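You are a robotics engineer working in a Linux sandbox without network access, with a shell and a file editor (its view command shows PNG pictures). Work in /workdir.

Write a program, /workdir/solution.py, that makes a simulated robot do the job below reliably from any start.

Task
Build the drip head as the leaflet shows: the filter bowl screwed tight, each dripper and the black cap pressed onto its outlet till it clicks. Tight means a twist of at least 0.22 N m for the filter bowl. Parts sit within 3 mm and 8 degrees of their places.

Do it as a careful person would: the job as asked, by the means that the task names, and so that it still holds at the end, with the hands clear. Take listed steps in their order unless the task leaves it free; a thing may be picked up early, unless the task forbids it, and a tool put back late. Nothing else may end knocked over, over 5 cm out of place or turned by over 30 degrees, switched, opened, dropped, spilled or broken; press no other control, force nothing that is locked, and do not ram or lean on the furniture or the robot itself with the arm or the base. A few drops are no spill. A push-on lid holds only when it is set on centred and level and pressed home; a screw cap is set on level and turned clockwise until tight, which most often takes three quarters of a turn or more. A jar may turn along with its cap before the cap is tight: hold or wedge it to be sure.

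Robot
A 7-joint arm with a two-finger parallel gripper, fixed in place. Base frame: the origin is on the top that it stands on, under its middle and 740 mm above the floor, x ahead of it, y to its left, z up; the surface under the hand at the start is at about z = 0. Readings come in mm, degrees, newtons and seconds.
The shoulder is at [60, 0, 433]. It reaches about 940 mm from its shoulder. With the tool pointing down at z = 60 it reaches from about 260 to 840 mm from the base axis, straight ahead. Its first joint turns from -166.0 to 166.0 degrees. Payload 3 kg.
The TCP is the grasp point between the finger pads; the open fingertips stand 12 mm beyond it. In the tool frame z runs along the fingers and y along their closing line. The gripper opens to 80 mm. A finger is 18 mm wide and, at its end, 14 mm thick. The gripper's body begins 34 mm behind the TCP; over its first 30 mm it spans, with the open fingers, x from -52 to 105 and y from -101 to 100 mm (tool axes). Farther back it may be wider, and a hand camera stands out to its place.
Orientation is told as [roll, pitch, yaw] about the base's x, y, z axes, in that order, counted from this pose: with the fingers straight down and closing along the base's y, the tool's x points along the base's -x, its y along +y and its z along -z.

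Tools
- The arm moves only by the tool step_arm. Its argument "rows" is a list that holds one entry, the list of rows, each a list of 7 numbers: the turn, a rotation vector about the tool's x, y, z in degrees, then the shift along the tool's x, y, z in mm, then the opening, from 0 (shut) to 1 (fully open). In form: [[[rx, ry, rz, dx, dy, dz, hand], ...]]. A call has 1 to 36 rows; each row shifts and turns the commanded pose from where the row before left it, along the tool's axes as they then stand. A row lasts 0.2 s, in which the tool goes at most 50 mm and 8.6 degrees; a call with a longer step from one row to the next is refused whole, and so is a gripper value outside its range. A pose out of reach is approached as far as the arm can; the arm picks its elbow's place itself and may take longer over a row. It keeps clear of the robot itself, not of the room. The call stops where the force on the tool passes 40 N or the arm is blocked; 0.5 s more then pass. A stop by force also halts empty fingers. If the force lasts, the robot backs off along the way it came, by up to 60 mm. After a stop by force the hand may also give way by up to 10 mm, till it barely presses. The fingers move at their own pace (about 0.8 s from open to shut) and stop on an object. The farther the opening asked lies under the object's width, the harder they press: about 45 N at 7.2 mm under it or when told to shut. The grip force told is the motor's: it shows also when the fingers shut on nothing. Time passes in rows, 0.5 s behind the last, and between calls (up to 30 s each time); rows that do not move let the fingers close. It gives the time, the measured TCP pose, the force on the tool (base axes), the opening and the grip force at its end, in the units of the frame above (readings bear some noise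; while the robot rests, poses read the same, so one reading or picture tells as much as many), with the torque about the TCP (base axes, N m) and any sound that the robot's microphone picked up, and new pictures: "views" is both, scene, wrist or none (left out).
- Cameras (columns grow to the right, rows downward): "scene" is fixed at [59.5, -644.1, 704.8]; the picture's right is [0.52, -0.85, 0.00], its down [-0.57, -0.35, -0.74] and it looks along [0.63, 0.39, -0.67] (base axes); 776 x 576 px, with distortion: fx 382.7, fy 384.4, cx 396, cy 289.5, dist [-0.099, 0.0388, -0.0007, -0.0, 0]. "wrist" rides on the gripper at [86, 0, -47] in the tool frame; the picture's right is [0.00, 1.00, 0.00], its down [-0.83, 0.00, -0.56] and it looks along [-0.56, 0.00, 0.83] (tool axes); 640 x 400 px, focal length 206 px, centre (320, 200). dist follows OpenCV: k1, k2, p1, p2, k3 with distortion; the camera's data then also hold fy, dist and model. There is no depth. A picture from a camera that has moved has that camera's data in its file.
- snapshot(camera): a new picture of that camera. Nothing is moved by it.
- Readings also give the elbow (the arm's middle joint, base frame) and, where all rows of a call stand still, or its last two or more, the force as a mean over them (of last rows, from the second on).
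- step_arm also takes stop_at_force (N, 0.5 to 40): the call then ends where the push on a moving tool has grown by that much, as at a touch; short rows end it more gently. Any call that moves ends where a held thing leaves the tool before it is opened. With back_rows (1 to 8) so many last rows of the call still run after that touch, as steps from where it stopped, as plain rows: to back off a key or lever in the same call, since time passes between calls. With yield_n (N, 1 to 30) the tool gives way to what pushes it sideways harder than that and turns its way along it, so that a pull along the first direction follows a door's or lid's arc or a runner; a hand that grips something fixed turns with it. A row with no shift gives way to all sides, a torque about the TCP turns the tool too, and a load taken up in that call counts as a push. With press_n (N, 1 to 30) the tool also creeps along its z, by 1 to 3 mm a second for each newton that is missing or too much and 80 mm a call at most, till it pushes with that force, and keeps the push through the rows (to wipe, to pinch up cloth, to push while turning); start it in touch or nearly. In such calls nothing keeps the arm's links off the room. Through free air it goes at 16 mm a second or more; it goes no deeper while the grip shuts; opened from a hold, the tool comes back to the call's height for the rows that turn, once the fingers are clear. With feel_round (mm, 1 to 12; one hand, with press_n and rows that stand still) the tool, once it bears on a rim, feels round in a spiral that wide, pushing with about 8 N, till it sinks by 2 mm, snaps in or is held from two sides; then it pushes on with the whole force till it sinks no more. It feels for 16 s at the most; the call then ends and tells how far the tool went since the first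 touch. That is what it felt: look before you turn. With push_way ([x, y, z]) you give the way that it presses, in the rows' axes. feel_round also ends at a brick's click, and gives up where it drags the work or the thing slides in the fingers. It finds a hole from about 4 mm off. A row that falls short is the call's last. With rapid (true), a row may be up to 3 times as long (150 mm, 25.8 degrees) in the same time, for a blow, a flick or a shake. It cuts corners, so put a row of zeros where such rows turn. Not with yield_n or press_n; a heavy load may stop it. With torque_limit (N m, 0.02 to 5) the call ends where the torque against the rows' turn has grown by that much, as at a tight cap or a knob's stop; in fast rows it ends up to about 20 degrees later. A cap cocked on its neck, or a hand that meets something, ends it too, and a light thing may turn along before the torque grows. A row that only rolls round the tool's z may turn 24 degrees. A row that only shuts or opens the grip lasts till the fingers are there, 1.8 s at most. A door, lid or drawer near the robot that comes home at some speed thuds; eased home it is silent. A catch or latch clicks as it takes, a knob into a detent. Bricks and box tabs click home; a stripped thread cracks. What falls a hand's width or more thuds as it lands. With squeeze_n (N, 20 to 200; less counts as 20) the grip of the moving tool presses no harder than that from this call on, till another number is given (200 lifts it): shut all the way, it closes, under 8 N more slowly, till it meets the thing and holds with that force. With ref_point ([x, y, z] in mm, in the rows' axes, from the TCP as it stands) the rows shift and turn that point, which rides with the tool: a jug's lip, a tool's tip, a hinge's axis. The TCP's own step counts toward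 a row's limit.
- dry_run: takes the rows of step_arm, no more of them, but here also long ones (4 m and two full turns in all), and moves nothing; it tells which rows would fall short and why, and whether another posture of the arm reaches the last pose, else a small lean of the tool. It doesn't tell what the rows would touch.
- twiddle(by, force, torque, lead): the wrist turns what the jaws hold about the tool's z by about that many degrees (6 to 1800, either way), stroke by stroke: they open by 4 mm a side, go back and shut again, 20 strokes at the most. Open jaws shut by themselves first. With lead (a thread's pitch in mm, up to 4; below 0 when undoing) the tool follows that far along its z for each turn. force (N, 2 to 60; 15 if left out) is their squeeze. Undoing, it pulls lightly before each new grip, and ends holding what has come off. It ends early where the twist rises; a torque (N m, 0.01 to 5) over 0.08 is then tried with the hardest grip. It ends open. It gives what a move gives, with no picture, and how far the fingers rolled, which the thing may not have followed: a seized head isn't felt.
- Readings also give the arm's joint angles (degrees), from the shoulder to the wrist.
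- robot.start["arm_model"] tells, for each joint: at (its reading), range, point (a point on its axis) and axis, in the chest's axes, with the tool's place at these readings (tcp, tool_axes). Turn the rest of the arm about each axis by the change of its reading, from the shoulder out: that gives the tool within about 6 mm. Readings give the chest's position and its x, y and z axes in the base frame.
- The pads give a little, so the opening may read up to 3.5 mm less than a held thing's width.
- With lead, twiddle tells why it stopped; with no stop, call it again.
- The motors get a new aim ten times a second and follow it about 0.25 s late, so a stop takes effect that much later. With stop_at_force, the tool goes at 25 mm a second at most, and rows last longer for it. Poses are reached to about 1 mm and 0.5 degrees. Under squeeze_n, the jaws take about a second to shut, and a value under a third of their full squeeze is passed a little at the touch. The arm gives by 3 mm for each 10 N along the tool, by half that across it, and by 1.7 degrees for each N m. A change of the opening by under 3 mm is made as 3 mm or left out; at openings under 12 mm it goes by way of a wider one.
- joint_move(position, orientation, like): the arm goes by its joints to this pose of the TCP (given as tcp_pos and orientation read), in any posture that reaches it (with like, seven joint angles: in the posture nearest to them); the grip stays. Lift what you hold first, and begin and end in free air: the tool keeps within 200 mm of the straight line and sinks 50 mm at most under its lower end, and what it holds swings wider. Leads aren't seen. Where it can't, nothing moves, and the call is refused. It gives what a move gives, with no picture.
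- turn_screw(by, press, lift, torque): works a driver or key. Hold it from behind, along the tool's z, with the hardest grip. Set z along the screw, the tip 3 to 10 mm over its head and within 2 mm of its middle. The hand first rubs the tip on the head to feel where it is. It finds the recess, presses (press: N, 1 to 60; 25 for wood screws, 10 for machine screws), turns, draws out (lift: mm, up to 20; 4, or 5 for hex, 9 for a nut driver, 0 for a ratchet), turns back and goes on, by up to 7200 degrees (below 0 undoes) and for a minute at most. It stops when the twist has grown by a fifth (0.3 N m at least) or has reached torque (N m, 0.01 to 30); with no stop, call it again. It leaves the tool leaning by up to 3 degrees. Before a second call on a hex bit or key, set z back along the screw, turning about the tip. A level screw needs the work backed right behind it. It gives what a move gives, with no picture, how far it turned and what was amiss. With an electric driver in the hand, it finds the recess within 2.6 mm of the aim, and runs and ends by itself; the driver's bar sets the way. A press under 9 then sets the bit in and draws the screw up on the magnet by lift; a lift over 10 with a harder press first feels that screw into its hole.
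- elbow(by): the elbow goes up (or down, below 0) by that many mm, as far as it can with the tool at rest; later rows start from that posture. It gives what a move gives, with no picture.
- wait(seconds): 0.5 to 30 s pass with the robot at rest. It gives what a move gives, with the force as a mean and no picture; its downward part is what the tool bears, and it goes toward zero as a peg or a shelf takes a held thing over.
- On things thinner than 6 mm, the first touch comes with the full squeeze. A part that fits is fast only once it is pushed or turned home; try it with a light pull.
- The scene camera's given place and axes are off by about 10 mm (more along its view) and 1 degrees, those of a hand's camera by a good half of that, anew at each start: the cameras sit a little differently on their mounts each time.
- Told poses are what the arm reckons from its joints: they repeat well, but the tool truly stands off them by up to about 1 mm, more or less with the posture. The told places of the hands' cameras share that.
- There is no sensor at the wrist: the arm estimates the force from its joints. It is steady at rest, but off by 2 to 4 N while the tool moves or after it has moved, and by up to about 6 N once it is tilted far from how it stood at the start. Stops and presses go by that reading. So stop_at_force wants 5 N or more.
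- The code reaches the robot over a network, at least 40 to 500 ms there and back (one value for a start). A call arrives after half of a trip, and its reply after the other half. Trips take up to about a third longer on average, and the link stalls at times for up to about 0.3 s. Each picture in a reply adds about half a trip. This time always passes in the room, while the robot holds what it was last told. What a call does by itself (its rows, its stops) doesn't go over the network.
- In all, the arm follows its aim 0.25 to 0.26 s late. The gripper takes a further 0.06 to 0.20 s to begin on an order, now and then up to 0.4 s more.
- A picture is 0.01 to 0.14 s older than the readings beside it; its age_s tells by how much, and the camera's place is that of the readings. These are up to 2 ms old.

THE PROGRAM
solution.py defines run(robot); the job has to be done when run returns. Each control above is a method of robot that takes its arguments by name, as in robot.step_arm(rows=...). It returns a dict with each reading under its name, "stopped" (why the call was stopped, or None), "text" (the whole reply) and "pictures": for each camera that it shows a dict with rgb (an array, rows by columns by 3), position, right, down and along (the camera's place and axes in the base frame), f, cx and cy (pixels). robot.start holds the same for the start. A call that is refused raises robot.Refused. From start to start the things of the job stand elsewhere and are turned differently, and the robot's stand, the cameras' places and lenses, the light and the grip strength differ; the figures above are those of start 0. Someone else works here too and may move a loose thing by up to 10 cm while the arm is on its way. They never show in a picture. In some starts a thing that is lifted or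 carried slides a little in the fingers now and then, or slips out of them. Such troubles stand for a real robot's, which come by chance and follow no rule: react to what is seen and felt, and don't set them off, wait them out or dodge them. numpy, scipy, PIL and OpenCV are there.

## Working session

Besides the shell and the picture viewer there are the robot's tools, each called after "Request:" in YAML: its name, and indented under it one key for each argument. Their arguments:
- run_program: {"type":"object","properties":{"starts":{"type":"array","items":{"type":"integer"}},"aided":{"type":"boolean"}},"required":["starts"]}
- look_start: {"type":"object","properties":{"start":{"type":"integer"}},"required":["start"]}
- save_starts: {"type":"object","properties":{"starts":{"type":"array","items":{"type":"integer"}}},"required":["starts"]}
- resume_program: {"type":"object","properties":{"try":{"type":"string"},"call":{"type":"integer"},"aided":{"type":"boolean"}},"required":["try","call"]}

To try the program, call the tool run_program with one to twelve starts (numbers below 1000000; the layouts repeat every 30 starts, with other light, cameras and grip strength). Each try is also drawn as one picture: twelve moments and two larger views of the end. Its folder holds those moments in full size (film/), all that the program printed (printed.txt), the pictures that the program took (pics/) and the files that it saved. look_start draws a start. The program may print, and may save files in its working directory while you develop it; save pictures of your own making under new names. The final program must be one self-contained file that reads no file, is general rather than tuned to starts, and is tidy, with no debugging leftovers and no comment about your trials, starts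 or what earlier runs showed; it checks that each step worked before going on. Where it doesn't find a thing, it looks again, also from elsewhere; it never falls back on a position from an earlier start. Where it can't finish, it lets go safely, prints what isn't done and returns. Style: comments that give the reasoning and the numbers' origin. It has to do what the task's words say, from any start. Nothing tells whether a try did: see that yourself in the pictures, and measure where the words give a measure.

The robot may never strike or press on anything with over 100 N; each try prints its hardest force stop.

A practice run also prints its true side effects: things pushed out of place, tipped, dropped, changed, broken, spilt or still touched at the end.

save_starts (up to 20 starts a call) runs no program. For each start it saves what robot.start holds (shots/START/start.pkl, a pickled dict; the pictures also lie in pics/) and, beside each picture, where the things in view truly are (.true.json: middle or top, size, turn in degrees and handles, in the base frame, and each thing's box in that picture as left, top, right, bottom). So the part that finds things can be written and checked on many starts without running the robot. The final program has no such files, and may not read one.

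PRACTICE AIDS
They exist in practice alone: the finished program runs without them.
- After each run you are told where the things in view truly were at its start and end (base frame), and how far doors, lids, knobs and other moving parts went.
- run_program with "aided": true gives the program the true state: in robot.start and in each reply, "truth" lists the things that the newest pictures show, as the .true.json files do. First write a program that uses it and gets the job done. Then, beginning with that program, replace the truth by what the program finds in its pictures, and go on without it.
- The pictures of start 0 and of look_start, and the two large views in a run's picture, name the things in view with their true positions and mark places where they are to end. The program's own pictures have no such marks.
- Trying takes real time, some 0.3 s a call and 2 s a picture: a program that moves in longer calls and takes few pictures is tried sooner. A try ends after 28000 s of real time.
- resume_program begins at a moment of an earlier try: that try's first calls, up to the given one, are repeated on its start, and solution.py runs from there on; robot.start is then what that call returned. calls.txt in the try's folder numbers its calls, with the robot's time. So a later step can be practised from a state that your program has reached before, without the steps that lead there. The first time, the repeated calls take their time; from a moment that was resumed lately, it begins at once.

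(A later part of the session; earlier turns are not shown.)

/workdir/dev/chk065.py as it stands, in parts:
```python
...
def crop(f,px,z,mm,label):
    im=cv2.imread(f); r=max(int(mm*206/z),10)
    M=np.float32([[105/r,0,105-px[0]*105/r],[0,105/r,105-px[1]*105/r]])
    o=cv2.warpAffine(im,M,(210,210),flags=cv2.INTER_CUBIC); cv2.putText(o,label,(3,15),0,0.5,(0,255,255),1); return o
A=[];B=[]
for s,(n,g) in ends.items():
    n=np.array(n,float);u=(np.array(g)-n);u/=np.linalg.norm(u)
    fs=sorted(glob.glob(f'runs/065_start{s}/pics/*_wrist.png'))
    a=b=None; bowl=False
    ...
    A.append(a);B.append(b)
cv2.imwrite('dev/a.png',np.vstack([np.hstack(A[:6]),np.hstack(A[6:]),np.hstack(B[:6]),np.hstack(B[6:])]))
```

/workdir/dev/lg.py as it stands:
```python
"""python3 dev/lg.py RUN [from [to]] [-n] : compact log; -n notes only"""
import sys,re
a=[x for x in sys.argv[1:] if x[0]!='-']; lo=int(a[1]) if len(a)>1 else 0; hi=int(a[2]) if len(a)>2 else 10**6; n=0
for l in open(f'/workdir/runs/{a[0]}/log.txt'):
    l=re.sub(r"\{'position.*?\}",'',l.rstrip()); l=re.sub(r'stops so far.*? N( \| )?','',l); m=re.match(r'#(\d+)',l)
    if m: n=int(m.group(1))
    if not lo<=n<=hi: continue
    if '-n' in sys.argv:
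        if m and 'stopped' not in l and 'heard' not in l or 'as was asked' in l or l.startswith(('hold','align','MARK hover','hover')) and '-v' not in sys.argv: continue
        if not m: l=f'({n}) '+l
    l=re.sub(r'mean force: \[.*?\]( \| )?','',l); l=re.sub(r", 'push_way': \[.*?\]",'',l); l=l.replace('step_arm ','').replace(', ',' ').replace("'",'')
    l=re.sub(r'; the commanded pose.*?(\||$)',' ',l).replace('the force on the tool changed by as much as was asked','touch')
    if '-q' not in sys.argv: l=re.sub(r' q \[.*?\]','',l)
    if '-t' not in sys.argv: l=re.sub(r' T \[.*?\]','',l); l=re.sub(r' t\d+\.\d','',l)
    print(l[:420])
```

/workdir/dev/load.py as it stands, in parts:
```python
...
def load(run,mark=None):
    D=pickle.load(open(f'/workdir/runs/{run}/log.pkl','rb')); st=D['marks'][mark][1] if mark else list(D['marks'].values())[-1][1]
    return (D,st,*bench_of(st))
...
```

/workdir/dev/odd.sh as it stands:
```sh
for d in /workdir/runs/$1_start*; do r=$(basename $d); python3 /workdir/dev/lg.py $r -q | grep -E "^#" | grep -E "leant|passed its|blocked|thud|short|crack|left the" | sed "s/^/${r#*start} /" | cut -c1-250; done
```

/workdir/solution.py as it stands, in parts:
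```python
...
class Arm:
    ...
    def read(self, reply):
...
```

View /workdir/dev/a.png

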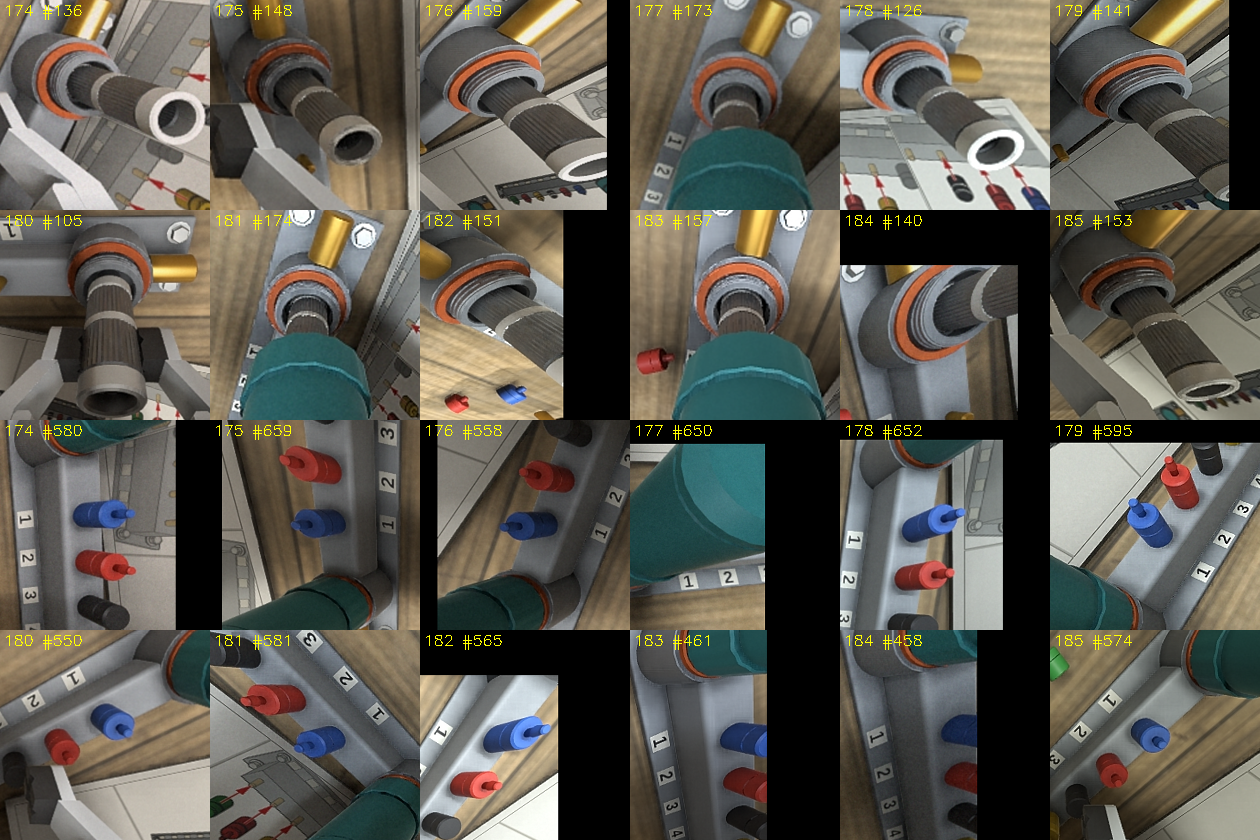

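Request:
run_program:
  starts: [186,187,188,189,190,191,192,193,194,195,196,197]
  aided: false

```text
start 186: the program ran to its end; ended at 883 s after 579 calls; force stops 0; side effects: none; picture: runs/066_start186/film.png
truly, at the start (base frame, mm): filter screen middle [851.0, -104.0, 31.0], turned -59.0 degrees; rubber gasket middle [823.0, -40.0, 12.0], turned 93.0 degrees; filter bowl middle [703.0, 132.0, 27.0], turned -137.0 degrees; blue dripper middle [721.0, 250.0, 10.0], turned 121.0 degrees; red dripper middle [663.0, 378.0, 10.0], turned -44.0 degrees; blanking cap middle [743.0, 319.0, 10.0], turned 77.0 degrees; yellow dripper middle [715.0, 368.0, 10.0], turned 109.0 degrees; red dripper middle [784.0, 64.0, 10.0], turned -64.0 degrees; green dripper middle [806.0, 266.0, 10.0], turned -56.0 degrees; leaflet middle [426.0, 225.0, 133.0], turned 93.0 degrees
truly, at the end (base frame, mm): filter bowl middle [625.0, 94.0, 75.0], turned -51.0 degrees; blue dripper middle [621.0, 169.0, 51.0], turned -136.0 degrees; red dripper middle [612.0, 321.0, 51.0], turned -87.0 degrees; blanking cap middle [616.0, 245.0, 46.0], turned 80.0 degrees; yellow dripper middle [614.0, 283.0, 51.0], turned 102.0 degrees; red dripper middle [619.0, 207.0, 51.0], turned -45.0 degrees; green dripper middle [610.0, 359.0, 51.0], turned -83.0 degrees; leaflet middle [426.0, 225.0, 133.0], turned 93.0 degrees; long axle sleeve middle [721.0, 515.0, 19.0], turned 93.0 degrees; nylon sheave middle [795.0, 535.0, 8.0], turned 93.0 degrees
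The drip head is built.

start 187: the program ran to its end; ended at 963 s after 505 calls; force stops 0; side effects: none; picture: runs/066_start187/film.png
truly, at the start (base frame, mm): filter screen middle [588.0, -126.0, 31.0], turned 114.0 degrees; rubber gasket middle [741.0, -202.0, 12.0], turned 83.0 degrees; filter bowl middle [763.0, -27.0, 27.0], turned 145.0 degrees; blue dripper middle [746.0, 234.0, 10.0], turned -161.0 degrees; red dripper middle [591.0, -195.0, 10.0], turned 73.0 degrees; blanking cap middle [697.0, 252.0, 10.0], turned -59.0 degrees; yellow dripper middle [728.0, 299.0, 10.0], turned 97.0 degrees; red dripper middle [706.0, 91.0, 10.0], turned 29.0 degrees; green dripper middle [745.0, 146.0, 10.0], turned 55.0 degrees; leaflet middle [379.0, 120.0, 133.0], turned 84.0 degrees
truly, at the end (base frame, mm): filter bowl middle [569.0, -35.0, 75.0], turned -85.0 degrees; blue dripper middle [578.0, 39.0, 51.0], turned 86.0 degrees; red dripper middle [596.0, 190.0, 51.0], turned -162.0 degrees; blanking cap middle [587.0, 114.0, 46.0], turned -66.0 degrees; yellow dripper middle [592.0, 152.0, 51.0], turned 73.0 degrees; red dripper middle [583.0, 77.0, 51.0], turned 41.0 degrees; green dripper middle [601.0, 228.0, 51.0], turned -49.0 degrees; long axle sleeve middle [738.0, 362.0, 19.0], turned 83.0 degrees; leaflet middle [379.0, 120.0, 133.0], turned 84.0 degrees; short collar middle [746.0, 427.0, 6.0], turned 83.0 degrees; nylon sheave middle [814.0, 368.0, 8.0], turned 83.0 degrees; short collar middle [752.0, 481.0, 6.0], turned 83.0 degrees; nylon sheave middle [825.0, 458.0, 8.0], turned 83.0 degrees; leaflet middle [443.0, 619.0, 133.0], turned 83.0 degrees; cap nut middle [841.0, 551.0, 11.0], turned 83.0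 degrees; cap nut middle [785.0, 588.0, 11.0], turned 83.0 degrees
The drip head is built.

start 188: the program ran to its end; ended at 832 s after 562 calls; force stops 0; side effects: none; picture: runs/066_start188/film.png
truly, at the start (base frame, mm): filter screen middle [559.0, 22.0, 31.0], turned -169.0 degrees; rubber gasket middle [736.0, -47.0, 12.0], turned 87.0 degrees; filter bowl middle [663.0, 137.0, 27.0], turned 0.0 degrees; blue dripper middle [759.0, 290.0, 10.0], turned 67.0 degrees; red dripper middle [587.0, -56.0, 10.0], turned -83.0 degrees; blanking cap middle [718.0, 198.0, 10.0], turned 10.0 degrees; yellow dripper middle [671.0, 239.0, 10.0], turned -179.0 degrees; red dripper middle [799.0, 72.0, 10.0], turned -177.0 degrees; green dripper middle [760.0, 124.0, 10.0], turned 24.0 degrees; leaflet middle [371.0, 123.0, 133.0], turned 95.0 degrees; long axle sleeve middle [693.0, 516.0, 19.0], turned 87.0 degrees
truly, at the end (base frame, mm): red dripper middle [564.0, 334.0, 51.0], turned 97.0 degrees; blanking cap middle [560.0, 258.0, 46.0], turned 9.0 degrees; yellow dripper middle [562.0, 296.0, 51.0], turned 49.0 degrees; green dripper middle [566.0, 372.0, 51.0], turned 75.0 degrees; long axle sleeve middle [693.0, 516.0, 19.0], turned 87.0 degrees; short collar middle [696.0, 581.0, 6.0], turned 87.0 degrees; nylon sheave middle [768.0, 527.0, 8.0], turned 87.0 degrees; leaflet middle [371.0, 123.0, 133.0], turned 95.0 degrees; nylon sheave middle [772.0, 617.0, 8.0], turned 87.0 degrees; leaflet middle [380.0, 751.0, 133.0], turned 87.0 degrees
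The drip head is built.

start 189: the program ran to its end; ended at 954 s after 572 calls; force stops 0; side effects: none; picture: runs/066_start189/film.png
truly, at the start (base frame, mm): filter screen middle [771.0, -82.0, 31.0], turned -50.0 degrees; rubber gasket middle [761.0, -144.0, 12.0], turned 86.0 degrees; filter bowl middle [646.0, -139.0, 27.0], turned -34.0 degrees; blue dripper middle [656.0, 296.0, 10.0], turned -3.0 degrees; red dripper middle [669.0, 199.0, 10.0], turned 138.0 degrees; blanking cap middle [737.0, 289.0, 10.0], turned -146.0 degrees; yellow dripper middle [638.0, 86.0, 10.0], turned 113.0 degrees; red dripper middle [723.0, -58.0, 10.0], turned -141.0 degrees; green dripper middle [707.0, 132.0, 10.0], turned -97.0 degrees; leaflet middle [405.0, 80.0, 133.0], turned 80.0 degrees; long axle sleeve middle [730.0, 419.0, 19.0], turned 86.0 degrees; ignition lead boot middle [180.0, 192.0, 7.0], turned 86.0 degrees; ignition lead boot middle [176.0, 132.0, 7.0], turned 86.0 degrees
truly, at the end (base frame, mm): rubber gasket middle [582.0, 14.0, 38.0], turned 67.0 degrees; filter bowl middle [581.0, 14.0, 75.0], turned -148.0 degrees; blue dripper middle [587.0, 88.0, 51.0], turned 87.0 degrees; red dripper middle [589.0, 126.0, 51.0], turned 23.0 degrees; blanking cap middle [592.0, 164.0, 46.0], turned -149.0 degrees; yellow dripper middle [595.0, 202.0, 51.0], turned -171.0 degrees; red dripper middle [597.0, 240.0, 51.0], turned -159.0 degrees; green dripper middle [600.0, 278.0, 51.0], turned -39.0 degrees; long axle sleeve middle [730.0, 419.0, 19.0], turned 86.0 degrees; leaflet middle [405.0, 80.0, 133.0], turned 80.0 degrees; short collar middle [734.0, 484.0, 6.0], turned 86.0 degrees; nylon sheave middle [806.0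, 429.0, 8.0], turned 86.0 degrees; short collar middle [738.0, 539.0, 6.0], turned 86.0 degrees; nylon sheave middle [812.0, 519.0, 8.0], turned 86.0 degrees; leaflet middle [422.0, 661.0, 133.0], turned 86.0 degrees; cap nut middle [824.0, 613.0, 11.0], turned 86.0 degrees
The drip head is built.

start 190: the program ran to its end; ended at 915 s after 585 calls; force stops 0; side effects: none; picture: runs/066_start190/film.png
truly, at the start (base frame, mm): filter screen middle [731.0, 145.0, 31.0], turned -144.0 degrees; rubber gasket middle [800.0, -46.0, 12.0], turned 92.0 degrees; filter bowl middle [514.0, -73.0, 27.0], turned -153.0 degrees; blue dripper middle [706.0, -34.0, 10.0], turned -51.0 degrees; red dripper middle [694.0, 306.0, 10.0], turned -64.0 degrees; blanking cap middle [745.0, 222.0, 10.0], turned -130.0 degrees; yellow dripper middle [657.0, 415.0, 10.0], turned 79.0 degrees; red dripper middle [692.0, 252.0, 10.0], turned 179.0 degrees; green dripper middle [833.0, 262.0, 10.0], turned -170.0 degrees; leaflet middle [449.0, 235.0, 133.0], turned 90.0 degrees; ignition lead boot middle [192.0, 241.0, 7.0], turned 91.0 degrees; ignition lead boot middle [193.0, 181.0, 7.0], turned 91.0 degrees; leaflet middle [393.0, 730.0, 133.0], turned 91.0 degrees; long axle sleeve middle [721.0, 515.0, 19.0], turned 91.0 degrees
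truly, at the end (base frame, mm): rubber gasket middle [609.0, 98.0, 38.0], turned 94.0 degrees; filter bowl middle [608.0, 98.0, 75.0], turned -35.0 degrees; blue dripper middle [607.0, 173.0, 51.0], turned 53.0 degrees; red dripper middle [604.0, 325.0, 51.0], turned 98.0 degrees; blanking cap middle [605.0, 249.0, 46.0], turned -125.0 degrees; yellow dripper middle [605.0, 287.0, 51.0], turned -153.0 degrees; red dripper middle [606.0, 211.0, 51.0], turned 30.0 degrees; green dripper middle [603.0, 363.0, 51.0], turned 89.0 degrees; leaflet middle [449.0, 235.0, 133.0], turned 90.0 degrees; long axle sleeve middle [721.0, 515.0, 19.0], turned 91.0 degrees; short collar middle [719.0, 580.0, 6.0], turned 91.0 degrees; nylon sheave middle [795.0, 532.0, 8.0], turned 91.0 degrees; short collar middle [718.0, 635.0, 6.0], turned 91.0 degrees; nylon sheave middle [794.0, 622.0, 8.0], turned 91.0 degrees; leaflet middle [393.0, 730.0, 133.0], turned 91.0 degrees; cap nut middle [797.0, 717.0, 11.0], turned 91.0 degrees
The drip head is built.

start 191: the program ran to its end; ended at 1033 s after 598 calls; force stops 0; side effects: none; picture: runs/066_start191/film.png
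truly, at the start (base frame, mm): filter screen middle [536.0, 386.0, 31.0], turned -178.0 degrees; rubber gasket middle [646.0, 443.0, 12.0], turned 133.0 degrees; filter bowl middle [443.0, 557.0, 27.0], turned 84.0 degrees; blue dripper middle [263.0, 683.0, 10.0], turned 4.0 degrees; red dripper middle [246.0, 741.0, 10.0], turned 83.0 degrees; blanking cap middle [313.0, 744.0, 10.0], turned 162.0 degrees; yellow dripper middle [386.0, 687.0, 10.0], turned -55.0 degrees; red dripper middle [365.0, 623.0, 10.0], turned 37.0 degrees; green dripper middle [461.0, 434.0, 10.0], turned 3.0 degrees; leaflet middle [200.0, 356.0, 133.0], turned 130.0 degrees
truly, at the end (base frame, mm): rubber gasket middle [409.0, 419.0, 38.0], turned 132.0 degrees; filter bowl middle [409.0, 418.0, 75.0], turned -28.0 degrees; blue dripper middle [357.0, 473.0, 51.0], turned 8.0 degrees; red dripper middle [253.0, 584.0, 51.0], turned -29.0 degrees; blanking cap middle [305.0, 528.0, 46.0], turned 160.0 degrees; yellow dripper middle [279.0, 556.0, 51.0], turned 28.0 degrees; red dripper middle [331.0, 501.0, 51.0], turned 45.0 degrees; green dripper middle [227.0, 611.0, 51.0], turned -136.0 degrees; long axle sleeve middle [211.0, 803.0, 19.0], turned 133.0 degrees; leaflet middle [200.0, 356.0, 133.0], turned 130.0 degrees; short collar middle [167.0, 850.0, 6.0], turned 133.0 degrees; nylon sheave middle [255.0, 865.0, 8.0], turned 133.0 degrees; short collar middle [129.0, 890.0, 6.0], turned 133.0 degrees; nylon sheave middle [194.0, 930.0, 8.0], turned 133.0 degrees; leaflet middle [-175.0, 741.0, 133.0], turned 133.0 degrees; cap nut middle [132.0, 1003.0, 11.0], turned 133.0 degrees
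The drip head is built.

start 192: the program ran to its end; ended at 929 s after 569 calls; force stops 1, the hardest at 47 N; side effects: none; picture: runs/066_start192/film.png
truly, at the start (base frame, mm): filter screen middle [620.0, 33.0, 31.0], turned 140.0 degrees; rubber gasket middle [748.0, -118.0, 12.0], turned 78.0 degrees; filter bowl middle [717.0, -24.0, 27.0], turned 73.0 degrees; blue dripper middle [671.0, 124.0, 10.0], turned 94.0 degrees; red dripper middle [640.0, -129.0, 10.0], turned 174.0 degrees; blanking cap middle [676.0, 172.0, 10.0], turned 32.0 degrees; yellow dripper middle [720.0, 66.0, 10.0], turned -9.0 degrees; red dripper middle [747.0, 387.0, 10.0], turned 15.0 degrees; green dripper middle [575.0, -120.0, 10.0], turned -130.0 degrees; leaflet middle [356.0, 58.0, 133.0], turned 84.0 degrees; ignition lead boot middle [158.0, 146.0, 7.0], turned 87.0 degrees
truly, at the end (base frame, mm): rubber gasket middle [566.0, 32.0, 38.0], turned 74.0 degrees; filter bowl middle [565.0, 32.0, 75.0], turned -88.0 degrees; blue dripper middle [570.0, 107.0, 51.0], turned 67.0 degrees; red dripper middle [572.0, 145.0, 51.0], turned -143.0 degrees; blanking cap middle [574.0, 182.0, 46.0], turned 14.0 degrees; yellow dripper middle [576.0, 220.0, 51.0], turned -74.0 degrees; red dripper middle [578.0, 258.0, 51.0], turned 63.0 degrees; green dripper middle [581.0, 296.0, 51.0], turned -171.0 degrees; long axle sleeve middle [709.0, 439.0, 19.0], turned 87.0 degrees; short collar middle [713.0, 504.0, 6.0], turned 87.0 degrees; nylon sheave middle [785.0, 450.0, 8.0], turned 87.0 degrees; leaflet middle [356.0, 58.0, 133.0], turned 84.0 degrees; nylon sheave middle [790.0, 539.0, 8.0], turned 87.0 degrees; leaflet middle [399.0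, 678.0, 133.0], turned 87.0 degrees
The drip head is built.

start 193: the program ran to its end; ended at 965 s after 604 calls; force stops 0; side effects: none; picture: runs/066_start193/film.png
truly, at the start (base frame, mm): filter screen middle [597.0, 418.0, 31.0], turned -85.0 degrees; rubber gasket middle [592.0, 514.0, 12.0], turned 137.0 degrees; filter bowl middle [508.0, 447.0, 27.0], turned 42.0 degrees; blue dripper middle [396.0, 585.0, 10.0], turned -76.0 degrees; red dripper middle [436.0, 673.0, 10.0], turned -117.0 degrees; blanking cap middle [170.0, 562.0, 10.0], turned 79.0 degrees; yellow dripper middle [322.0, 634.0, 10.0], turned 56.0 degrees; red dripper middle [282.0, 780.0, 10.0], turned -176.0 degrees; green dripper middle [553.0, 593.0, 10.0], turned 120.0 degrees; leaflet middle [129.0, 384.0, 133.0], turned 128.0 degrees; ignition lead boot middle [7.0, 236.0, 7.0], turned 137.0 degrees
truly, at the end (base frame, mm): filter bowl middle [356.0, 475.0, 75.0], turned 147.0 degrees; blue dripper middle [301.0, 526.0, 51.0], turned -68.0 degrees; red dripper middle [274.0, 552.0, 51.0], turned -88.0 degrees; blanking cap middle [246.0, 578.0, 46.0], turned 36.0 degrees; yellow dripper middle [218.0, 604.0, 51.0], turned -9.0 degrees; red dripper middle [191.0, 630.0, 51.0], turned -29.0 degrees; green dripper middle [163.0, 656.0, 51.0], turned 80.0 degrees; long axle sleeve middle [136.0, 847.0, 19.0], turned 137.0 degrees; leaflet middle [129.0, 384.0, 133.0], turned 128.0 degrees; nylon sheave middle [177.0, 911.0, 8.0], turned 137.0 degrees
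The drip head is built.

start 194: the program ran to its end; ended at 919 s after 601 calls; force stops 0; side effects: none; picture: runs/066_start194/film.png
truly, at the start (base frame, mm): filter screen middle [719.0, -21.0, 31.0], turned -67.0 degrees; rubber gasket middle [777.0, -93.0, 12.0], turned 91.0 degrees; filter bowl middle [652.0, 273.0, 27.0], turned -124.0 degrees; blue dripper middle [575.0, 419.0, 10.0], turned -133.0 degrees; red dripper middle [827.0, 18.0, 10.0], turned 150.0 degrees; blanking cap middle [633.0, 177.0, 10.0], turned 1.0 degrees; yellow dripper middle [640.0, 58.0, 10.0], turned 63.0 degrees; red dripper middle [660.0, 108.0, 10.0], turned 129.0 degrees; green dripper middle [678.0, -161.0, 10.0], turned 61.0 degrees; leaflet middle [366.0, 116.0, 133.0], turned 80.0 degrees; ignition lead boot middle [167.0, 185.0, 7.0], turned 91.0 degrees; ignition lead boot middle [169.0, 125.0, 7.0], turned 91.0 degrees
truly, at the end (base frame, mm): rubber gasket middle [584.0, 44.0, 38.0], turned 97.0 degrees; filter bowl middle [584.0, 45.0, 75.0], turned -65.0 degrees; blue dripper middle [582.0, 120.0, 51.0], turned -38.0 degrees; red dripper middle [578.0, 272.0, 51.0], turned 50.0 degrees; blanking cap middle [580.0, 196.0, 46.0], turned -43.0 degrees; yellow dripper middle [579.0, 234.0, 51.0], turned -89.0 degrees; red dripper middle [581.0, 158.0, 51.0], turned -31.0 degrees; green dripper middle [578.0, 310.0, 51.0], turned -117.0 degrees; long axle sleeve middle [694.0, 462.0, 19.0], turned 91.0 degrees; leaflet middle [366.0, 116.0, 133.0], turned 80.0 degrees; short collar middle [692.0, 527.0, 6.0], turned 91.0 degrees; nylon sheave middle [769.0, 479.0, 8.0], turned 91.0 degrees; short collar middle [691.0, 582.0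, 6.0], turned 91.0 degrees; nylon sheave middle [766.0, 569.0, 8.0], turned 91.0 degrees; leaflet middle [365.0, 675.0, 133.0], turned 91.0 degrees; cap nut middle [769.0, 664.0, 11.0], turned 91.0 degrees
The drip head is built.

start 195: the program ran to its end; ended at 879 s after 519 calls; force stops 0; side effects: none; picture: runs/066_start195/film.png
truly, at the start (base frame, mm): filter screen middle [718.0, 295.0, 31.0], turned 79.0 degrees; rubber gasket middle [735.0, 10.0, 12.0], turned 93.0 degrees; filter bowl middle [639.0, -33.0, 27.0], turned -179.0 degrees; blue dripper middle [732.0, 425.0, 10.0], turned 10.0 degrees; red dripper middle [683.0, 389.0, 10.0], turned 14.0 degrees; blanking cap middle [759.0, 221.0, 10.0], turned 153.0 degrees; yellow dripper middle [674.0, 257.0, 10.0], turned -98.0 degrees; red dripper middle [617.0, 227.0, 10.0], turned 7.0 degrees; green dripper middle [599.0, 463.0, 10.0], turned 34.0 degrees; leaflet middle [395.0, 169.0, 133.0], turned 93.0 degrees; ignition lead boot middle [116.0, 271.0, 7.0], turned 93.0 degrees; ignition lead boot middle [119.0, 211.0, 7.0], turned 93.0 degrees; leaflet middle [298.0, 767.0, 133.0], turned 93.0 degrees
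truly, at the end (base frame, mm): rubber gasket middle [536.0, 145.0, 38.0], turned 96.0 degrees; filter bowl middle [537.0, 144.0, 75.0], turned -122.0 degrees; blue dripper middle [533.0, 219.0, 51.0], turned -56.0 degrees; red dripper middle [524.0, 371.0, 51.0], turned -18.0 degrees; blanking cap middle [528.0, 295.0, 46.0], turned 157.0 degrees; yellow dripper middle [526.0, 333.0, 51.0], turned -59.0 degrees; red dripper middle [531.0, 257.0, 51.0], turned -6.0 degrees; green dripper middle [522.0, 409.0, 51.0], turned 49.0 degrees; long axle sleeve middle [633.0, 565.0, 19.0], turned 93.0 degrees; leaflet middle [395.0, 169.0, 133.0], turned 93.0 degrees; short collar middle [630.0, 630.0, 6.0], turned 93.0 degrees; nylon sheave middle [707.0, 585.0, 8.0], turned 93.0 degrees; short collar middle [626.0, 685.0, 6.0], turned 93.0 degrees; nylon sheave middle [702.0, 674.0, 8.0], turned 93.0 degrees; leaflet middle [298.0, 767.0, 133.0], turned 93.0 degrees
The drip head is built.

start 196: the program ran to its end; ended at 818 s after 561 calls; force stops 0; side effects: none; picture: runs/066_start196/film.png
truly, at the start (base frame, mm): filter screen middle [852.0, 84.0, 31.0], turned -17.0 degrees; rubber gasket middle [824.0, -128.0, 12.0], turned 85.0 degrees; filter bowl middle [739.0, -104.0, 27.0], turned -29.0 degrees; blue dripper middle [760.0, 331.0, 10.0], turned -118.0 degrees; red dripper middle [742.0, -187.0, 10.0], turned 43.0 degrees; blanking cap middle [761.0, 36.0, 10.0], turned 139.0 degrees; yellow dripper middle [663.0, -112.0, 10.0], turned 175.0 degrees; red dripper middle [774.0, 207.0, 10.0], turned -180.0 degrees; green dripper middle [849.0, 188.0, 10.0], turned 58.0 degrees
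truly, at the end (base frame, mm): filter bowl middle [648.0, 34.0, 75.0], turned -70.0 degrees; blue dripper middle [655.0, 109.0, 51.0], turned 100.0 degrees; red dripper middle [669.0, 260.0, 51.0], turned -89.0 degrees; blanking cap middle [662.0, 185.0, 46.0], turned 134.0 degrees; yellow dripper middle [665.0, 222.0, 51.0], turned -132.0 degrees; red dripper middle [658.0, 147.0, 51.0], turned -64.0 degrees; green dripper middle [672.0, 298.0, 51.0], turned -69.0 degrees; leaflet middle [510.0, 149.0, 133.0], turned 85.0 degrees; long axle sleeve middle [805.0, 437.0, 19.0], turned 85.0 degrees; short collar middle [811.0, 501.0, 6.0], turned 85.0 degrees; nylon sheave middle [881.0, 445.0, 8.0], turned 85.0 degrees; short collar middle [816.0, 556.0, 6.0], turned 85.0 degrees; nylon sheave middle [890.0, 534.0, 8.0], turned 85.0 degrees; leaflet middle [503.0, 685.0, 133.0], turned 85.0 degrees; cap nut middle [903.0, 628.0, 11.0], turned 85.0 degrees; cap nut middle [846.0, 664.0, 11.0], turned 85.0 degrees
The drip head is built.

start 197: the program ran to its end; ended at 790 s after 516 calls; force stops 0; side effects: none; picture: runs/066_start197/film.png
truly, at the start (base frame, mm): filter screen middle [691.0, 220.0, 31.0], turned 92.0 degrees; rubber gasket middle [760.0, -64.0, 12.0], turned 93.0 degrees; filter bowl middle [693.0, 47.0, 27.0], turned -44.0 degrees; blue dripper middle [656.0, 329.0, 10.0], turned -159.0 degrees; red dripper middle [600.0, -84.0, 10.0], turned 7.0 degrees; blanking cap middle [634.0, 257.0, 10.0], turned 167.0 degrees; yellow dripper middle [599.0, -13.0, 10.0], turned -4.0 degrees; red dripper middle [625.0, 131.0, 10.0], turned -178.0 degrees; green dripper middle [763.0, 289.0, 10.0], turned 24.0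 degrees; leaflet middle [400.0, 75.0, 133.0], turned 94.0 degrees
truly, at the end (base frame, mm): rubber gasket middle [565.0, 72.0, 38.0], turned 95.0 degrees; filter bowl middle [564.0, 72.0, 75.0], turned -72.0 degrees; blue dripper middle [560.0, 146.0, 51.0], turned 95.0 degrees; red dripper middle [553.0, 298.0, 51.0], turned 68.0 degrees; blanking cap middle [556.0, 222.0, 46.0], turned -162.0 degrees; yellow dripper middle [555.0, 260.0, 51.0], turned -88.0 degrees; red dripper middle [558.0, 184.0, 51.0], turned -118.0 degrees; green dripper middle [551.0, 336.0, 51.0], turned -56.0 degrees; long axle sleeve middle [664.0, 492.0, 19.0], turned 93.0 degrees; short collar middle [661.0, 557.0, 6.0], turned 93.0 degrees; nylon sheave middle [738.0, 510.0, 8.0], turned 93.0 degrees; leaflet middle [400.0, 75.0, 133.0], turned 94.0 degrees; short collar middle [658.0, 612.0, 6.0], turned 93.0 degrees; nylon sheave middle [734.0, 600.0, 8.0], turned 93.0 degrees; leaflet middle [330.0, 696.0, 133.0], turned 93.0 degrees; cap nut middle [734.0, 695.0, 11.0], turned 93.0 degrees
The drip head is built.
```

```bash
cd /workdir && bash dev/odd.sh 063 | cut -c1-200; for d in runs/063_start*; do echo "$d $(grep -c -E 'TROUBLE.*(slipped|dropped|left the)' $d/log.txt)"; done
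```

```text
159 #64 32 {stop_at_force: 25} [583.6 12.4 53.2] [0.1 0.2 -154.0] F [0.5 1.9 0.7] gap 48.4 0.0 q [-8 42 6 126 -18 13 -191] stopped in row 28: the force on the tool passed its limit at 40 N (the readin
159 #259 joint_move   [642.1 -132.8 48.1] [-0.3 -0.1 -26.0] F [1.4 0.4 -1.4] gap 0.0 22.5 q [-12 48 0 110 0 22 13] stopped: the held thing left the tool 
159 #493 joint_move   [651.4 -127.3 52.0] [6.1 41.8 -112.0] F [0.7 0.7 -2.1] gap 0.0 22.4 q [-20 51 1 105 74 42 30] stopped: the held thing left the tool 
165 #453 joint_move   [601.1 463.3 44.2] [0.0 -0.2 -145.5] F [-1.3 -2.1 -2.4] gap 0.0 18.4 q [39 64 2 77 -3 39 -172] stopped: the held thing left the tool 
167 #426 joint_move   [677.9 -5.6 45.4] [25.3 12.2 72.8] F [-1.0 -0.7 0.0] gap 0.0 23.7 q [0 63 0 75 -3 69 -68] stopped: the held thing left the tool 
168 #191 1 {squeeze_n: 20.0} [539.9 72.9 98.6] [0.3 -0.3 109.5] F [-2.8 -1.4 2.4] gap 50.8 12.8 q [3 31 4 136 -9 13 -95] stopped in row 1: the force on the tool passed its limit at 51 N (the readings 
168 #288 joint_move   [686.3 191.1 45.2] [-0.1 -0.4 89.8] F [-0.3 -1.5 0.1] gap 0.0 19.4 q [15 55 2 96 -3 29 -71] stopped: the held thing left the tool 
168 #425 joint_move   [656.7 -100.4 43.9] [18.6 23.7 122.9] F [1.4 1.1 1.3] gap 0.0 19.8 q [-8 52 3 101 -54 41 -78] stopped: the held thing left the tool 
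168 #444 joint_move   [602.7 -64.2 42.5] [-4.3 39.4 -138.9] F [-0.7 -1.3 -0.7] gap 0.0 19.8 q [-14 46 3 117 98 32 32] stopped: the held thing left the tool 
168 #475 joint_move   [616.7 -54.5 47.5] [21.2 13.8 -7.7] F [-0.7 -0.6 -0.7] gap 0.0 19.6 q [-6 49 -4 106 34 45 -27] stopped: the held thing left the tool 
168 #548 6 {stop_at_force: 10.0} [686.2 191.5 23.9] [0.1 -10.1 89.9] F [-1.6 0.6 -0.3] gap 0.0 18.3 q [15 58 2 95 19 26 -91] stopped in row 6: the held thing left the tool 
168 #561 joint_move   [685.8 172.5 64.7] [0.1 -0.1 90.0] F [-0.7 -0.6 -0.6] gap 0.0 19.5 q [14 52 2 99 -2 30 -73] stopped: the held thing left the tool 
169 #67 32 {stop_at_force: 25} [629.2 7.4 52.5] [0.0 0.1 176.0] F [0.2 0.7 1.7] gap 47.9 0.0 q [-2 45 2 117 -6 18 -171] stopped in row 32: the force on the tool passed its limit at 60 N (the readings 
173 #128 joint_move   [668.3 -18.5 67.4] [0.0 -40.2 121.0] F [-1.5 2.9 2.3] gap 0.0 20.9 q [-10 59 1 82 31 70 -150] stopped: the held thing left the tool 
173 #295 joint_move   [724.0 222.6 43.1] [0.0 0.2 -79.6] F [-0.3 0.7 1.7] gap 0.0 21.0 q [19 62 0 82 1 36 97] stopped: the held thing left the tool 
runs/063_start156 0
runs/063_start159 2
runs/063_start162 0
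runs/063_start165 1
runs/063_start166 0
runs/063_start167 1
runs/063_start168 6
runs/063_start169 0
runs/063_start170 0
runs/063_start171 0
runs/063_start172 0
runs/063_start173 2
```

Request:
run_program:
  starts: [198,199,200,201,202,203]
  aided: false

```text
start 198: the program ran to its end; ended at 731 s after 491 calls; force stops 0; side effects: none; picture: runs/067_start198/film.png
truly, at the start (base frame, mm): filter screen middle [541.0, -75.0, 31.0], turned -130.0 degrees; rubber gasket middle [735.0, -72.0, 12.0], turned 89.0 degrees; filter bowl middle [681.0, 38.0, 27.0], turned -52.0 degrees; blue dripper middle [676.0, 168.0, 10.0], turned 70.0 degrees; red dripper middle [657.0, -100.0, 10.0], turned -56.0 degrees; blanking cap middle [694.0, 360.0, 10.0], turned 59.0 degrees; yellow dripper middle [586.0, 356.0, 10.0], turned 30.0 degrees; red dripper middle [754.0, 252.0, 10.0], turned -112.0 degrees; green dripper middle [751.0, 369.0, 10.0], turned -113.0 degrees; leaflet middle [340.0, 256.0, 133.0], turned 84.0 degrees
truly, at the end (base frame, mm): red dripper middle [534.0, 300.0, 51.0], turned -58.0 degrees; blanking cap middle [536.0, 224.0, 46.0], turned 61.0 degrees; yellow dripper middle [535.0, 262.0, 51.0], turned 91.0 degrees; green dripper middle [533.0, 338.0, 51.0], turned -89.0 degrees; leaflet middle [340.0, 256.0, 133.0], turned 84.0 degrees; long axle sleeve middle [649.0, 491.0, 19.0], turned 92.0 degrees; short collar middle [647.0, 556.0, 6.0], turned 92.0 degrees; nylon sheave middle [723.0, 508.0, 8.0], turned 92.0 degrees; nylon sheave middle [721.0, 598.0, 8.0], turned 92.0 degrees; leaflet middle [319.0, 703.0, 133.0], turned 92.0 degrees; cap nut middle [723.0, 693.0, 11.0], turned 92.0 degrees
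The drip head is built.

start 199: the program ran to its end; ended at 1105 s after 660 calls; force stops 0; side effects: none; picture: runs/067_start199/film.png
truly, at the start (base frame, mm): filter screen middle [612.0, -114.0, 31.0], turned -103.0 degrees; rubber gasket middle [808.0, -151.0, 12.0], turned 86.0 degrees; filter bowl middle [788.0, 25.0, 27.0], turned -41.0 degrees; blue dripper middle [679.0, 132.0, 10.0], turned -16.0 degrees; red dripper middle [583.0, 381.0, 10.0], turned 178.0 degrees; blanking cap middle [696.0, -7.0, 10.0], turned 141.0 degrees; yellow dripper middle [725.0, 282.0, 10.0], turned -16.0 degrees; red dripper middle [704.0, 78.0, 10.0], turned 53.0 degrees; green dripper middle [751.0, 143.0, 10.0], turned 103.0 degrees; leaflet middle [469.0, 654.0, 133.0], turned 86.0 degrees; leaflet middle [420.0, 86.0, 133.0], turned 73.0 degrees; ignition lead boot middle [227.0, 185.0, 7.0], turned 86.0 degrees; ignition lead boot middle [256.0, 614.0, 7.0], turned 86.0 degrees
truly, at the end (base frame, mm): rubber gasket middle [629.0, 7.0, 38.0], turned 83.0 degrees; filter bowl middle [628.0, 7.0, 75.0], turned 100.0 degrees; blue dripper middle [633.0, 82.0, 51.0], turned -118.0 degrees; red dripper middle [644.0, 233.0, 51.0], turned -50.0 degrees; blanking cap middle [639.0, 157.0, 46.0], turned -177.0 degrees; yellow dripper middle [641.0, 195.0, 51.0], turned -123.0 degrees; red dripper middle [636.0, 120.0, 51.0], turned 122.0 degrees; green dripper middle [647.0, 271.0, 51.0], turned -6.0 degrees; long axle sleeve middle [777.0, 413.0, 19.0], turned 86.0 degrees; short collar middle [781.0, 477.0, 6.0], turned 86.0 degrees; leaflet middle [420.0, 86.0, 133.0], turned 73.0 degrees; nylon sheave middle [853.0, 422.0,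 8.0], turned 86.0 degrees; short collar middle [785.0, 532.0, 6.0], turned 86.0 degrees; nylon sheave middle [859.0, 512.0, 8.0], turned 86.0 degrees; leaflet middle [469.0, 654.0, 133.0], turned 86.0 degrees; cap nut middle [870.0, 606.0, 11.0], turned 86.0 degrees
The drip head is built.

start 200: the program ran to its end; ended at 986 s after 528 calls; force stops 0; side effects: none; picture: runs/067_start200/film.png
truly, at the start (base frame, mm): filter screen middle [340.0, 442.0, 31.0], turned -99.0 degrees; rubber gasket middle [494.0, 468.0, 12.0], turned 131.0 degrees; filter bowl middle [329.0, 560.0, 27.0], turned 87.0 degrees; blue dripper middle [171.0, 608.0, 10.0], turned -167.0 degrees; red dripper middle [456.0, 396.0, 10.0], turned 65.0 degrees; blanking cap middle [396.0, 657.0, 10.0], turned -152.0 degrees; yellow dripper middle [-19.0, 730.0, 10.0], turned -120.0 degrees; red dripper middle [61.0, 714.0, 10.0], turned 157.0 degrees; green dripper middle [182.0, 700.0, 10.0], turned 7.0 degrees; leaflet middle [99.0, 355.0, 133.0], turned 144.0 degrees
truly, at the end (base frame, mm): rubber gasket middle [262.0, 438.0, 38.0], turned 131.0 degrees; filter bowl middle [262.0, 437.0, 75.0], turned -9.0 degrees; blue dripper middle [210.0, 491.0, 51.0], turned 11.0 degrees; red dripper middle [104.0, 600.0, 51.0], turned 102.0 degrees; blanking cap middle [157.0, 546.0, 46.0], turned -152.0 degrees; yellow dripper middle [130.0, 573.0, 51.0], turned 172.0 degrees; red dripper middle [183.0, 519.0, 51.0], turned 131.0 degrees; green dripper middle [77.0, 628.0, 51.0], turned -2.0 degrees; long axle sleeve middle [59.0, 819.0, 19.0], turned 134.0 degrees; leaflet middle [99.0, 355.0, 133.0], turned 144.0 degrees; short collar middle [14.0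, 866.0, 6.0], turned 134.0 degrees; nylon sheave middle [103.0, 882.0, 8.0], turned 134.0 degrees; short collar middle [-24.0, 905.0, 6.0], turned 134.0 degrees; nylon sheave middle [40.0, 947.0, 8.0], turned 134.0 degrees; leaflet middle [-326.0, 752.0, 133.0], turned 134.0 degrees; cap nut middle [-22.0, 1018.0, 11.0], turned 134.0 degrees
The drip head is built.

start 201: the program ran to its end; ended at 821 s after 522 calls; force stops 0; side effects: none; picture: runs/067_start201/film.png
truly, at the start (base frame, mm): filter screen middle [559.0, -141.0, 31.0], turned -163.0 degrees; rubber gasket middle [741.0, -104.0, 12.0], turned 89.0 degrees; filter bowl middle [556.0, -49.0, 27.0], turned 174.0 degrees; blue dripper middle [669.0, -61.0, 10.0], turned 86.0 degrees; red dripper middle [640.0, 396.0, 10.0], turned 179.0 degrees; blanking cap middle [607.0, 36.0, 10.0], turned 23.0 degrees; yellow dripper middle [710.0, 136.0, 10.0], turned -62.0 degrees; red dripper middle [798.0, 92.0, 10.0], turned 16.0 degrees; green dripper middle [739.0, 36.0, 10.0], turned 116.0 degrees; leaflet middle [331.0, 81.0, 133.0], turned 81.0 degrees
truly, at the end (base frame, mm): rubber gasket middle [554.0, 44.0, 38.0], turned 87.0 degrees; filter bowl middle [554.0, 44.0, 75.0], turned -82.0 degrees; blue dripper middle [555.0, 119.0, 51.0], turned -140.0 degrees; red dripper middle [557.0, 270.0, 51.0], turned 104.0 degrees; blanking cap middle [556.0, 194.0, 46.0], turned 82.0 degrees; yellow dripper middle [557.0, 232.0, 51.0], turned -43.0 degrees; red dripper middle [555.0, 156.0, 51.0], turned -60.0 degrees; green dripper middle [558.0, 308.0, 51.0], turned 20.0 degrees; long axle sleeve middle [680.0, 457.0, 19.0], turned 89.0 degrees; short collar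 middle [681.0, 522.0, 6.0], turned 89.0 degrees; nylon sheave middle [755.0, 470.0, 8.0], turned 89.0 degrees; leaflet middle [331.0, 81.0, 133.0], turned 81.0 degrees; short collar middle [682.0, 577.0, 6.0], turned 89.0 degrees; nylon sheave middle [757.0, 560.0, 8.0], turned 89.0 degrees; leaflet middle [360.0, 682.0, 133.0], turned 89.0 degrees; cap nut middle [763.0, 655.0, 11.0], turned 89.0 degrees
The drip head is built.

start 202: the program ran to its end; ended at 772 s after 484 calls; force stops 0; side effects: none; picture: runs/067_start202/film.png
truly, at the start (base frame, mm): filter screen middle [678.0, 203.0, 31.0], turned 174.0 degrees; rubber gasket middle [713.0, -18.0, 12.0], turned 90.0 degrees; filter bowl middle [618.0, 40.0, 27.0], turned 57.0 degrees; blue dripper middle [692.0, 98.0, 10.0], turned 48.0 degrees; red dripper middle [553.0, -67.0, 10.0], turned -100.0 degrees; blanking cap middle [616.0, 285.0, 10.0], turned 54.0 degrees; yellow dripper middle [672.0, 455.0, 10.0], turned 8.0 degrees; red dripper middle [693.0, 328.0, 10.0], turned -128.0 degrees; green dripper middle [753.0, 366.0, 10.0], turned -99.0 degrees; leaflet middle [328.0, 157.0, 133.0], turned 75.0 degrees
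truly, at the end (base frame, mm): filter bowl middle [522.0, 127.0, 75.0], turned -66.0 degrees; red dripper middle [522.0, 354.0, 51.0], turned -97.0 degrees; blanking cap middle [522.0, 278.0, 46.0], turned 25.0 degrees; yellow dripper middle [522.0, 316.0, 51.0], turned -21.0 degrees; green dripper middle [522.0, 392.0, 51.0], turned -69.0 degrees; long axle sleeve middle [642.0, 542.0, 19.0], turned 90.0 degrees; short collar middle [642.0, 607.0, 6.0], turned 90.0 degrees; nylon sheave middle [717.0, 557.0, 8.0], turned 90.0 degrees; leaflet middle [328.0, 157.0, 133.0], turned 75.0 degrees; short collar middle [642.0, 662.0, 6.0], turned 90.0 degrees; leaflet middle [318.0, 761.0, 133.0], turned 90.0 degrees; cap nut middle [721.0, 742.0, 11.0], turned 90.0 degrees; cap nut middle [661.0, 772.0, 11.0], turned 90.0 degrees
The drip head is built.

start 203: the program ran to its end; ended at 910 s after 525 calls; force stops 0; side effects: none; picture: runs/067_start203/film.png
truly, at the start (base frame, mm): filter screen middle [702.0, -22.0, 31.0], turned -136.0 degrees; rubber gasket middle [775.0, -2.0, 12.0], turned 92.0 degrees; filter bowl middle [772.0, 359.0, 27.0], turned -11.0 degrees; blue dripper middle [735.0, 241.0, 10.0], turned 176.0 degrees; red dripper middle [563.0, -11.0, 10.0], turned 112.0 degrees; blanking cap middle [672.0, 304.0, 10.0], turned 19.0 degrees; yellow dripper middle [671.0, 115.0, 10.0], turned -157.0 degrees; red dripper middle [665.0, 343.0, 10.0], turned 6.0 degrees; green dripper middle [810.0, 132.0, 10.0], turned 16.0 degrees; leaflet middle [392.0, 224.0, 133.0], turned 95.0 degrees
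truly, at the end (base frame, mm): rubber gasket middle [578.0, 136.0, 38.0], turned 94.0 degrees; filter bowl middle [578.0, 135.0, 75.0], turned 116.0 degrees; blue dripper middle [575.0, 210.0, 51.0], turned 93.0 degrees; red dripper middle [569.0, 362.0, 51.0], turned -139.0 degrees; blanking cap middle [572.0, 286.0, 46.0], turned 37.0 degrees; yellow dripper middle [570.0, 324.0, 51.0], turned -77.0 degrees; red dripper middle [574.0, 248.0, 51.0], turned 67.0 degrees; green dripper middle [567.0, 400.0, 51.0], turned -56.0 degrees; long axle sleeve middle [680.0, 555.0, 19.0], turned 92.0 degrees; leaflet middle [392.0, 224.0, 133.0], turned 95.0 degrees; short collar middle [678.0, 620.0, 6.0], turned 92.0 degrees; nylon sheave middle [755.0, 573.0, 8.0], turned 92.0 degrees; short collar middle [675.0, 675.0, 6.0], turned 92.0 degrees; nylon sheave middle [751.0, 663.0, 8.0], turned 92.0 degrees; leaflet middle [347.0, 761.0, 133.0], turned 92.0 degrees
The drip head is built.
```

```bash
cd /workdir && python3 - <<'EOF'
import re
s=open('dev/chk065.py').read()
ends="""ends={186:((625,94),(610,359)),187:((569,-35),(601,228)),188:((552,107),(566,372)),189:((581,14),(600,278)),190:((608,98),(603,363)),191:((409,418),(227,611)),
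192:((565,32),(581,296)),193:((356,475),(163,656)),194:((584,45),(578,310)),195:((537,144),(522,409)),196:((648,34),(672,298)),197:((564,72),(551,336)),
198:((540,73),(533,338)),199:((628,7),(647,271)),200:((262,437),(77,628)),201:((554,44),(558,308)),202:((522,127),(522,392)),203:((578,135),(567,400))}
def proj"""
s=re.sub(r"ends=\{.*?\}\ndef proj",ends,s,flags=re.S).replace("runs/065_","runs/06[67]_")
s=s[:s.index("cv2.imwrite")]+"cv2.imwrite('dev/a.png',np.vstack([np.hstack(X[i:i+6]) for X in (A,B) for i in (0,6,12)]))\n"
exec(s)
EOF
md5sum solution.py runs/067_start203/solution.py
```

```text
cef2bd749450672d791b2645aa3b4005  solution.py
cef2bd749450672d791b2645aa3b4005  runs/067_start203/solution.py
```

View /workdir/dev/a.png

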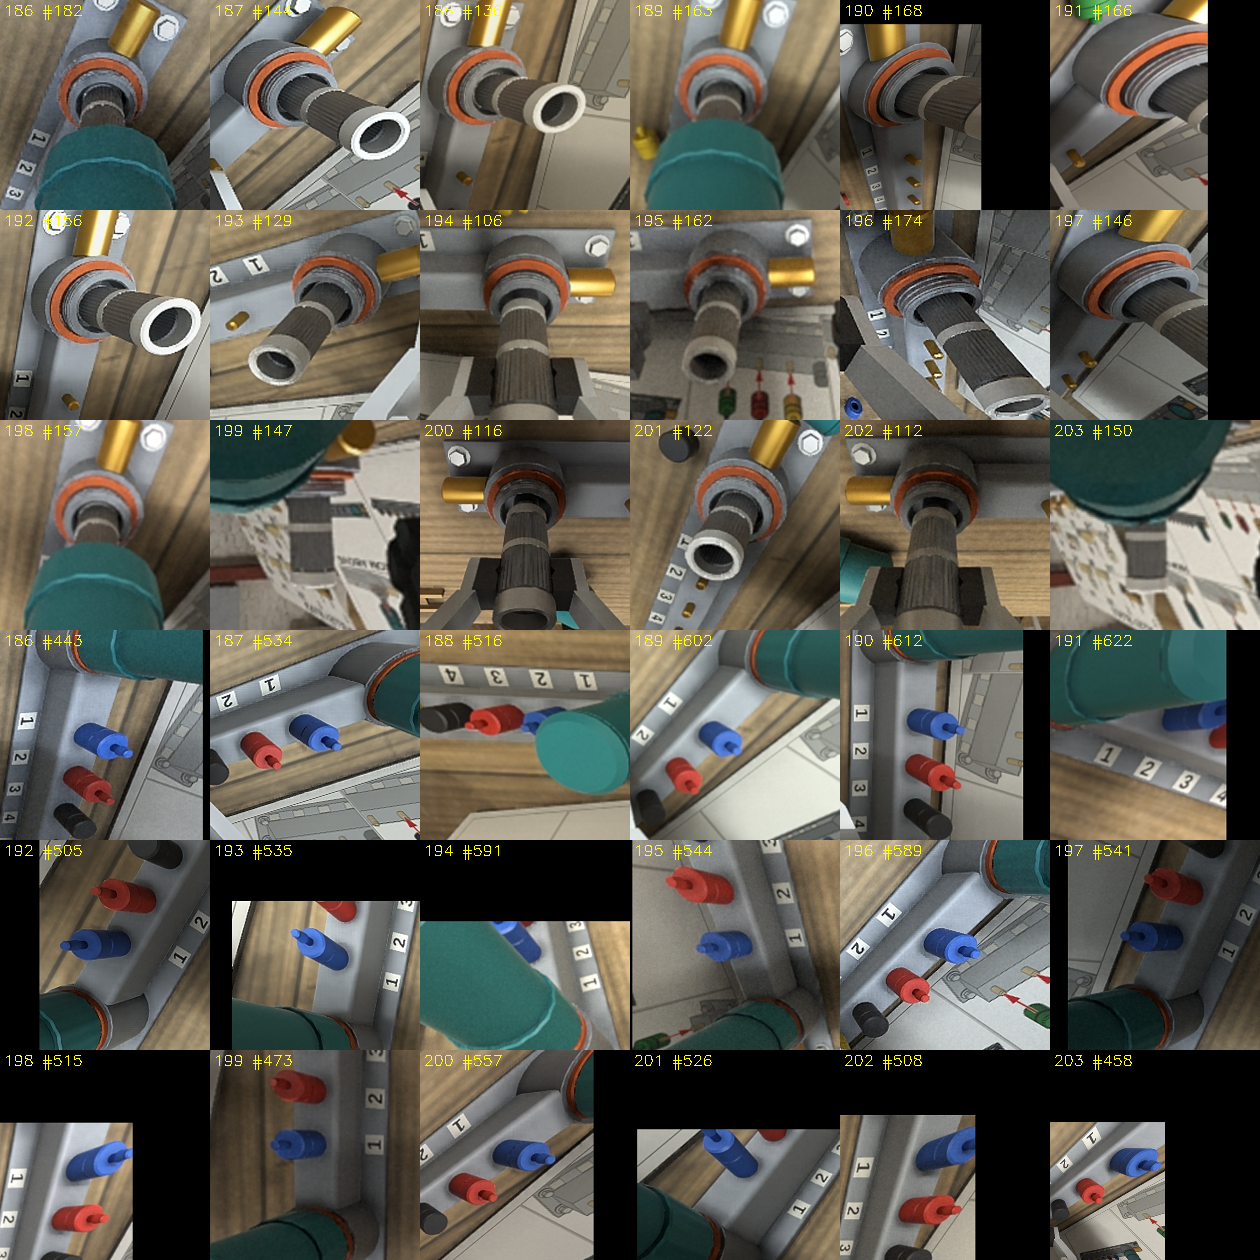

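```bash
cd /workdir && python3 - <<'EOF'
s=open('dev/chk065.py').read()
exec(s[:s.index("A=[];B=[]")])
rows=[]
for st,n in {188:(552,107),198:(540,73)}.items():
    out=[]
    for f in sorted(glob.glob(f'runs/06[67]_start{st}/pics/*_wrist.png')):
        k=int(f.split('/')[-1][:3]); c=json.load(open(f[:-4]+'.json')); px,z=proj(c,[*n,50])
        if k>250 and 0<z<400 and 20<px[0]<620 and 20<px[1]<300: out.append(crop(f,px,z,70,f'{st} #{k}'))
    out=(out[-6:]+[np.zeros((210,210,3),np.uint8)]*6)[:6]
    rows.append(np.hstack(out))
cv2.imwrite('dev/a.png',np.vstack(rows))
EOF
```

```text
(no output)
```

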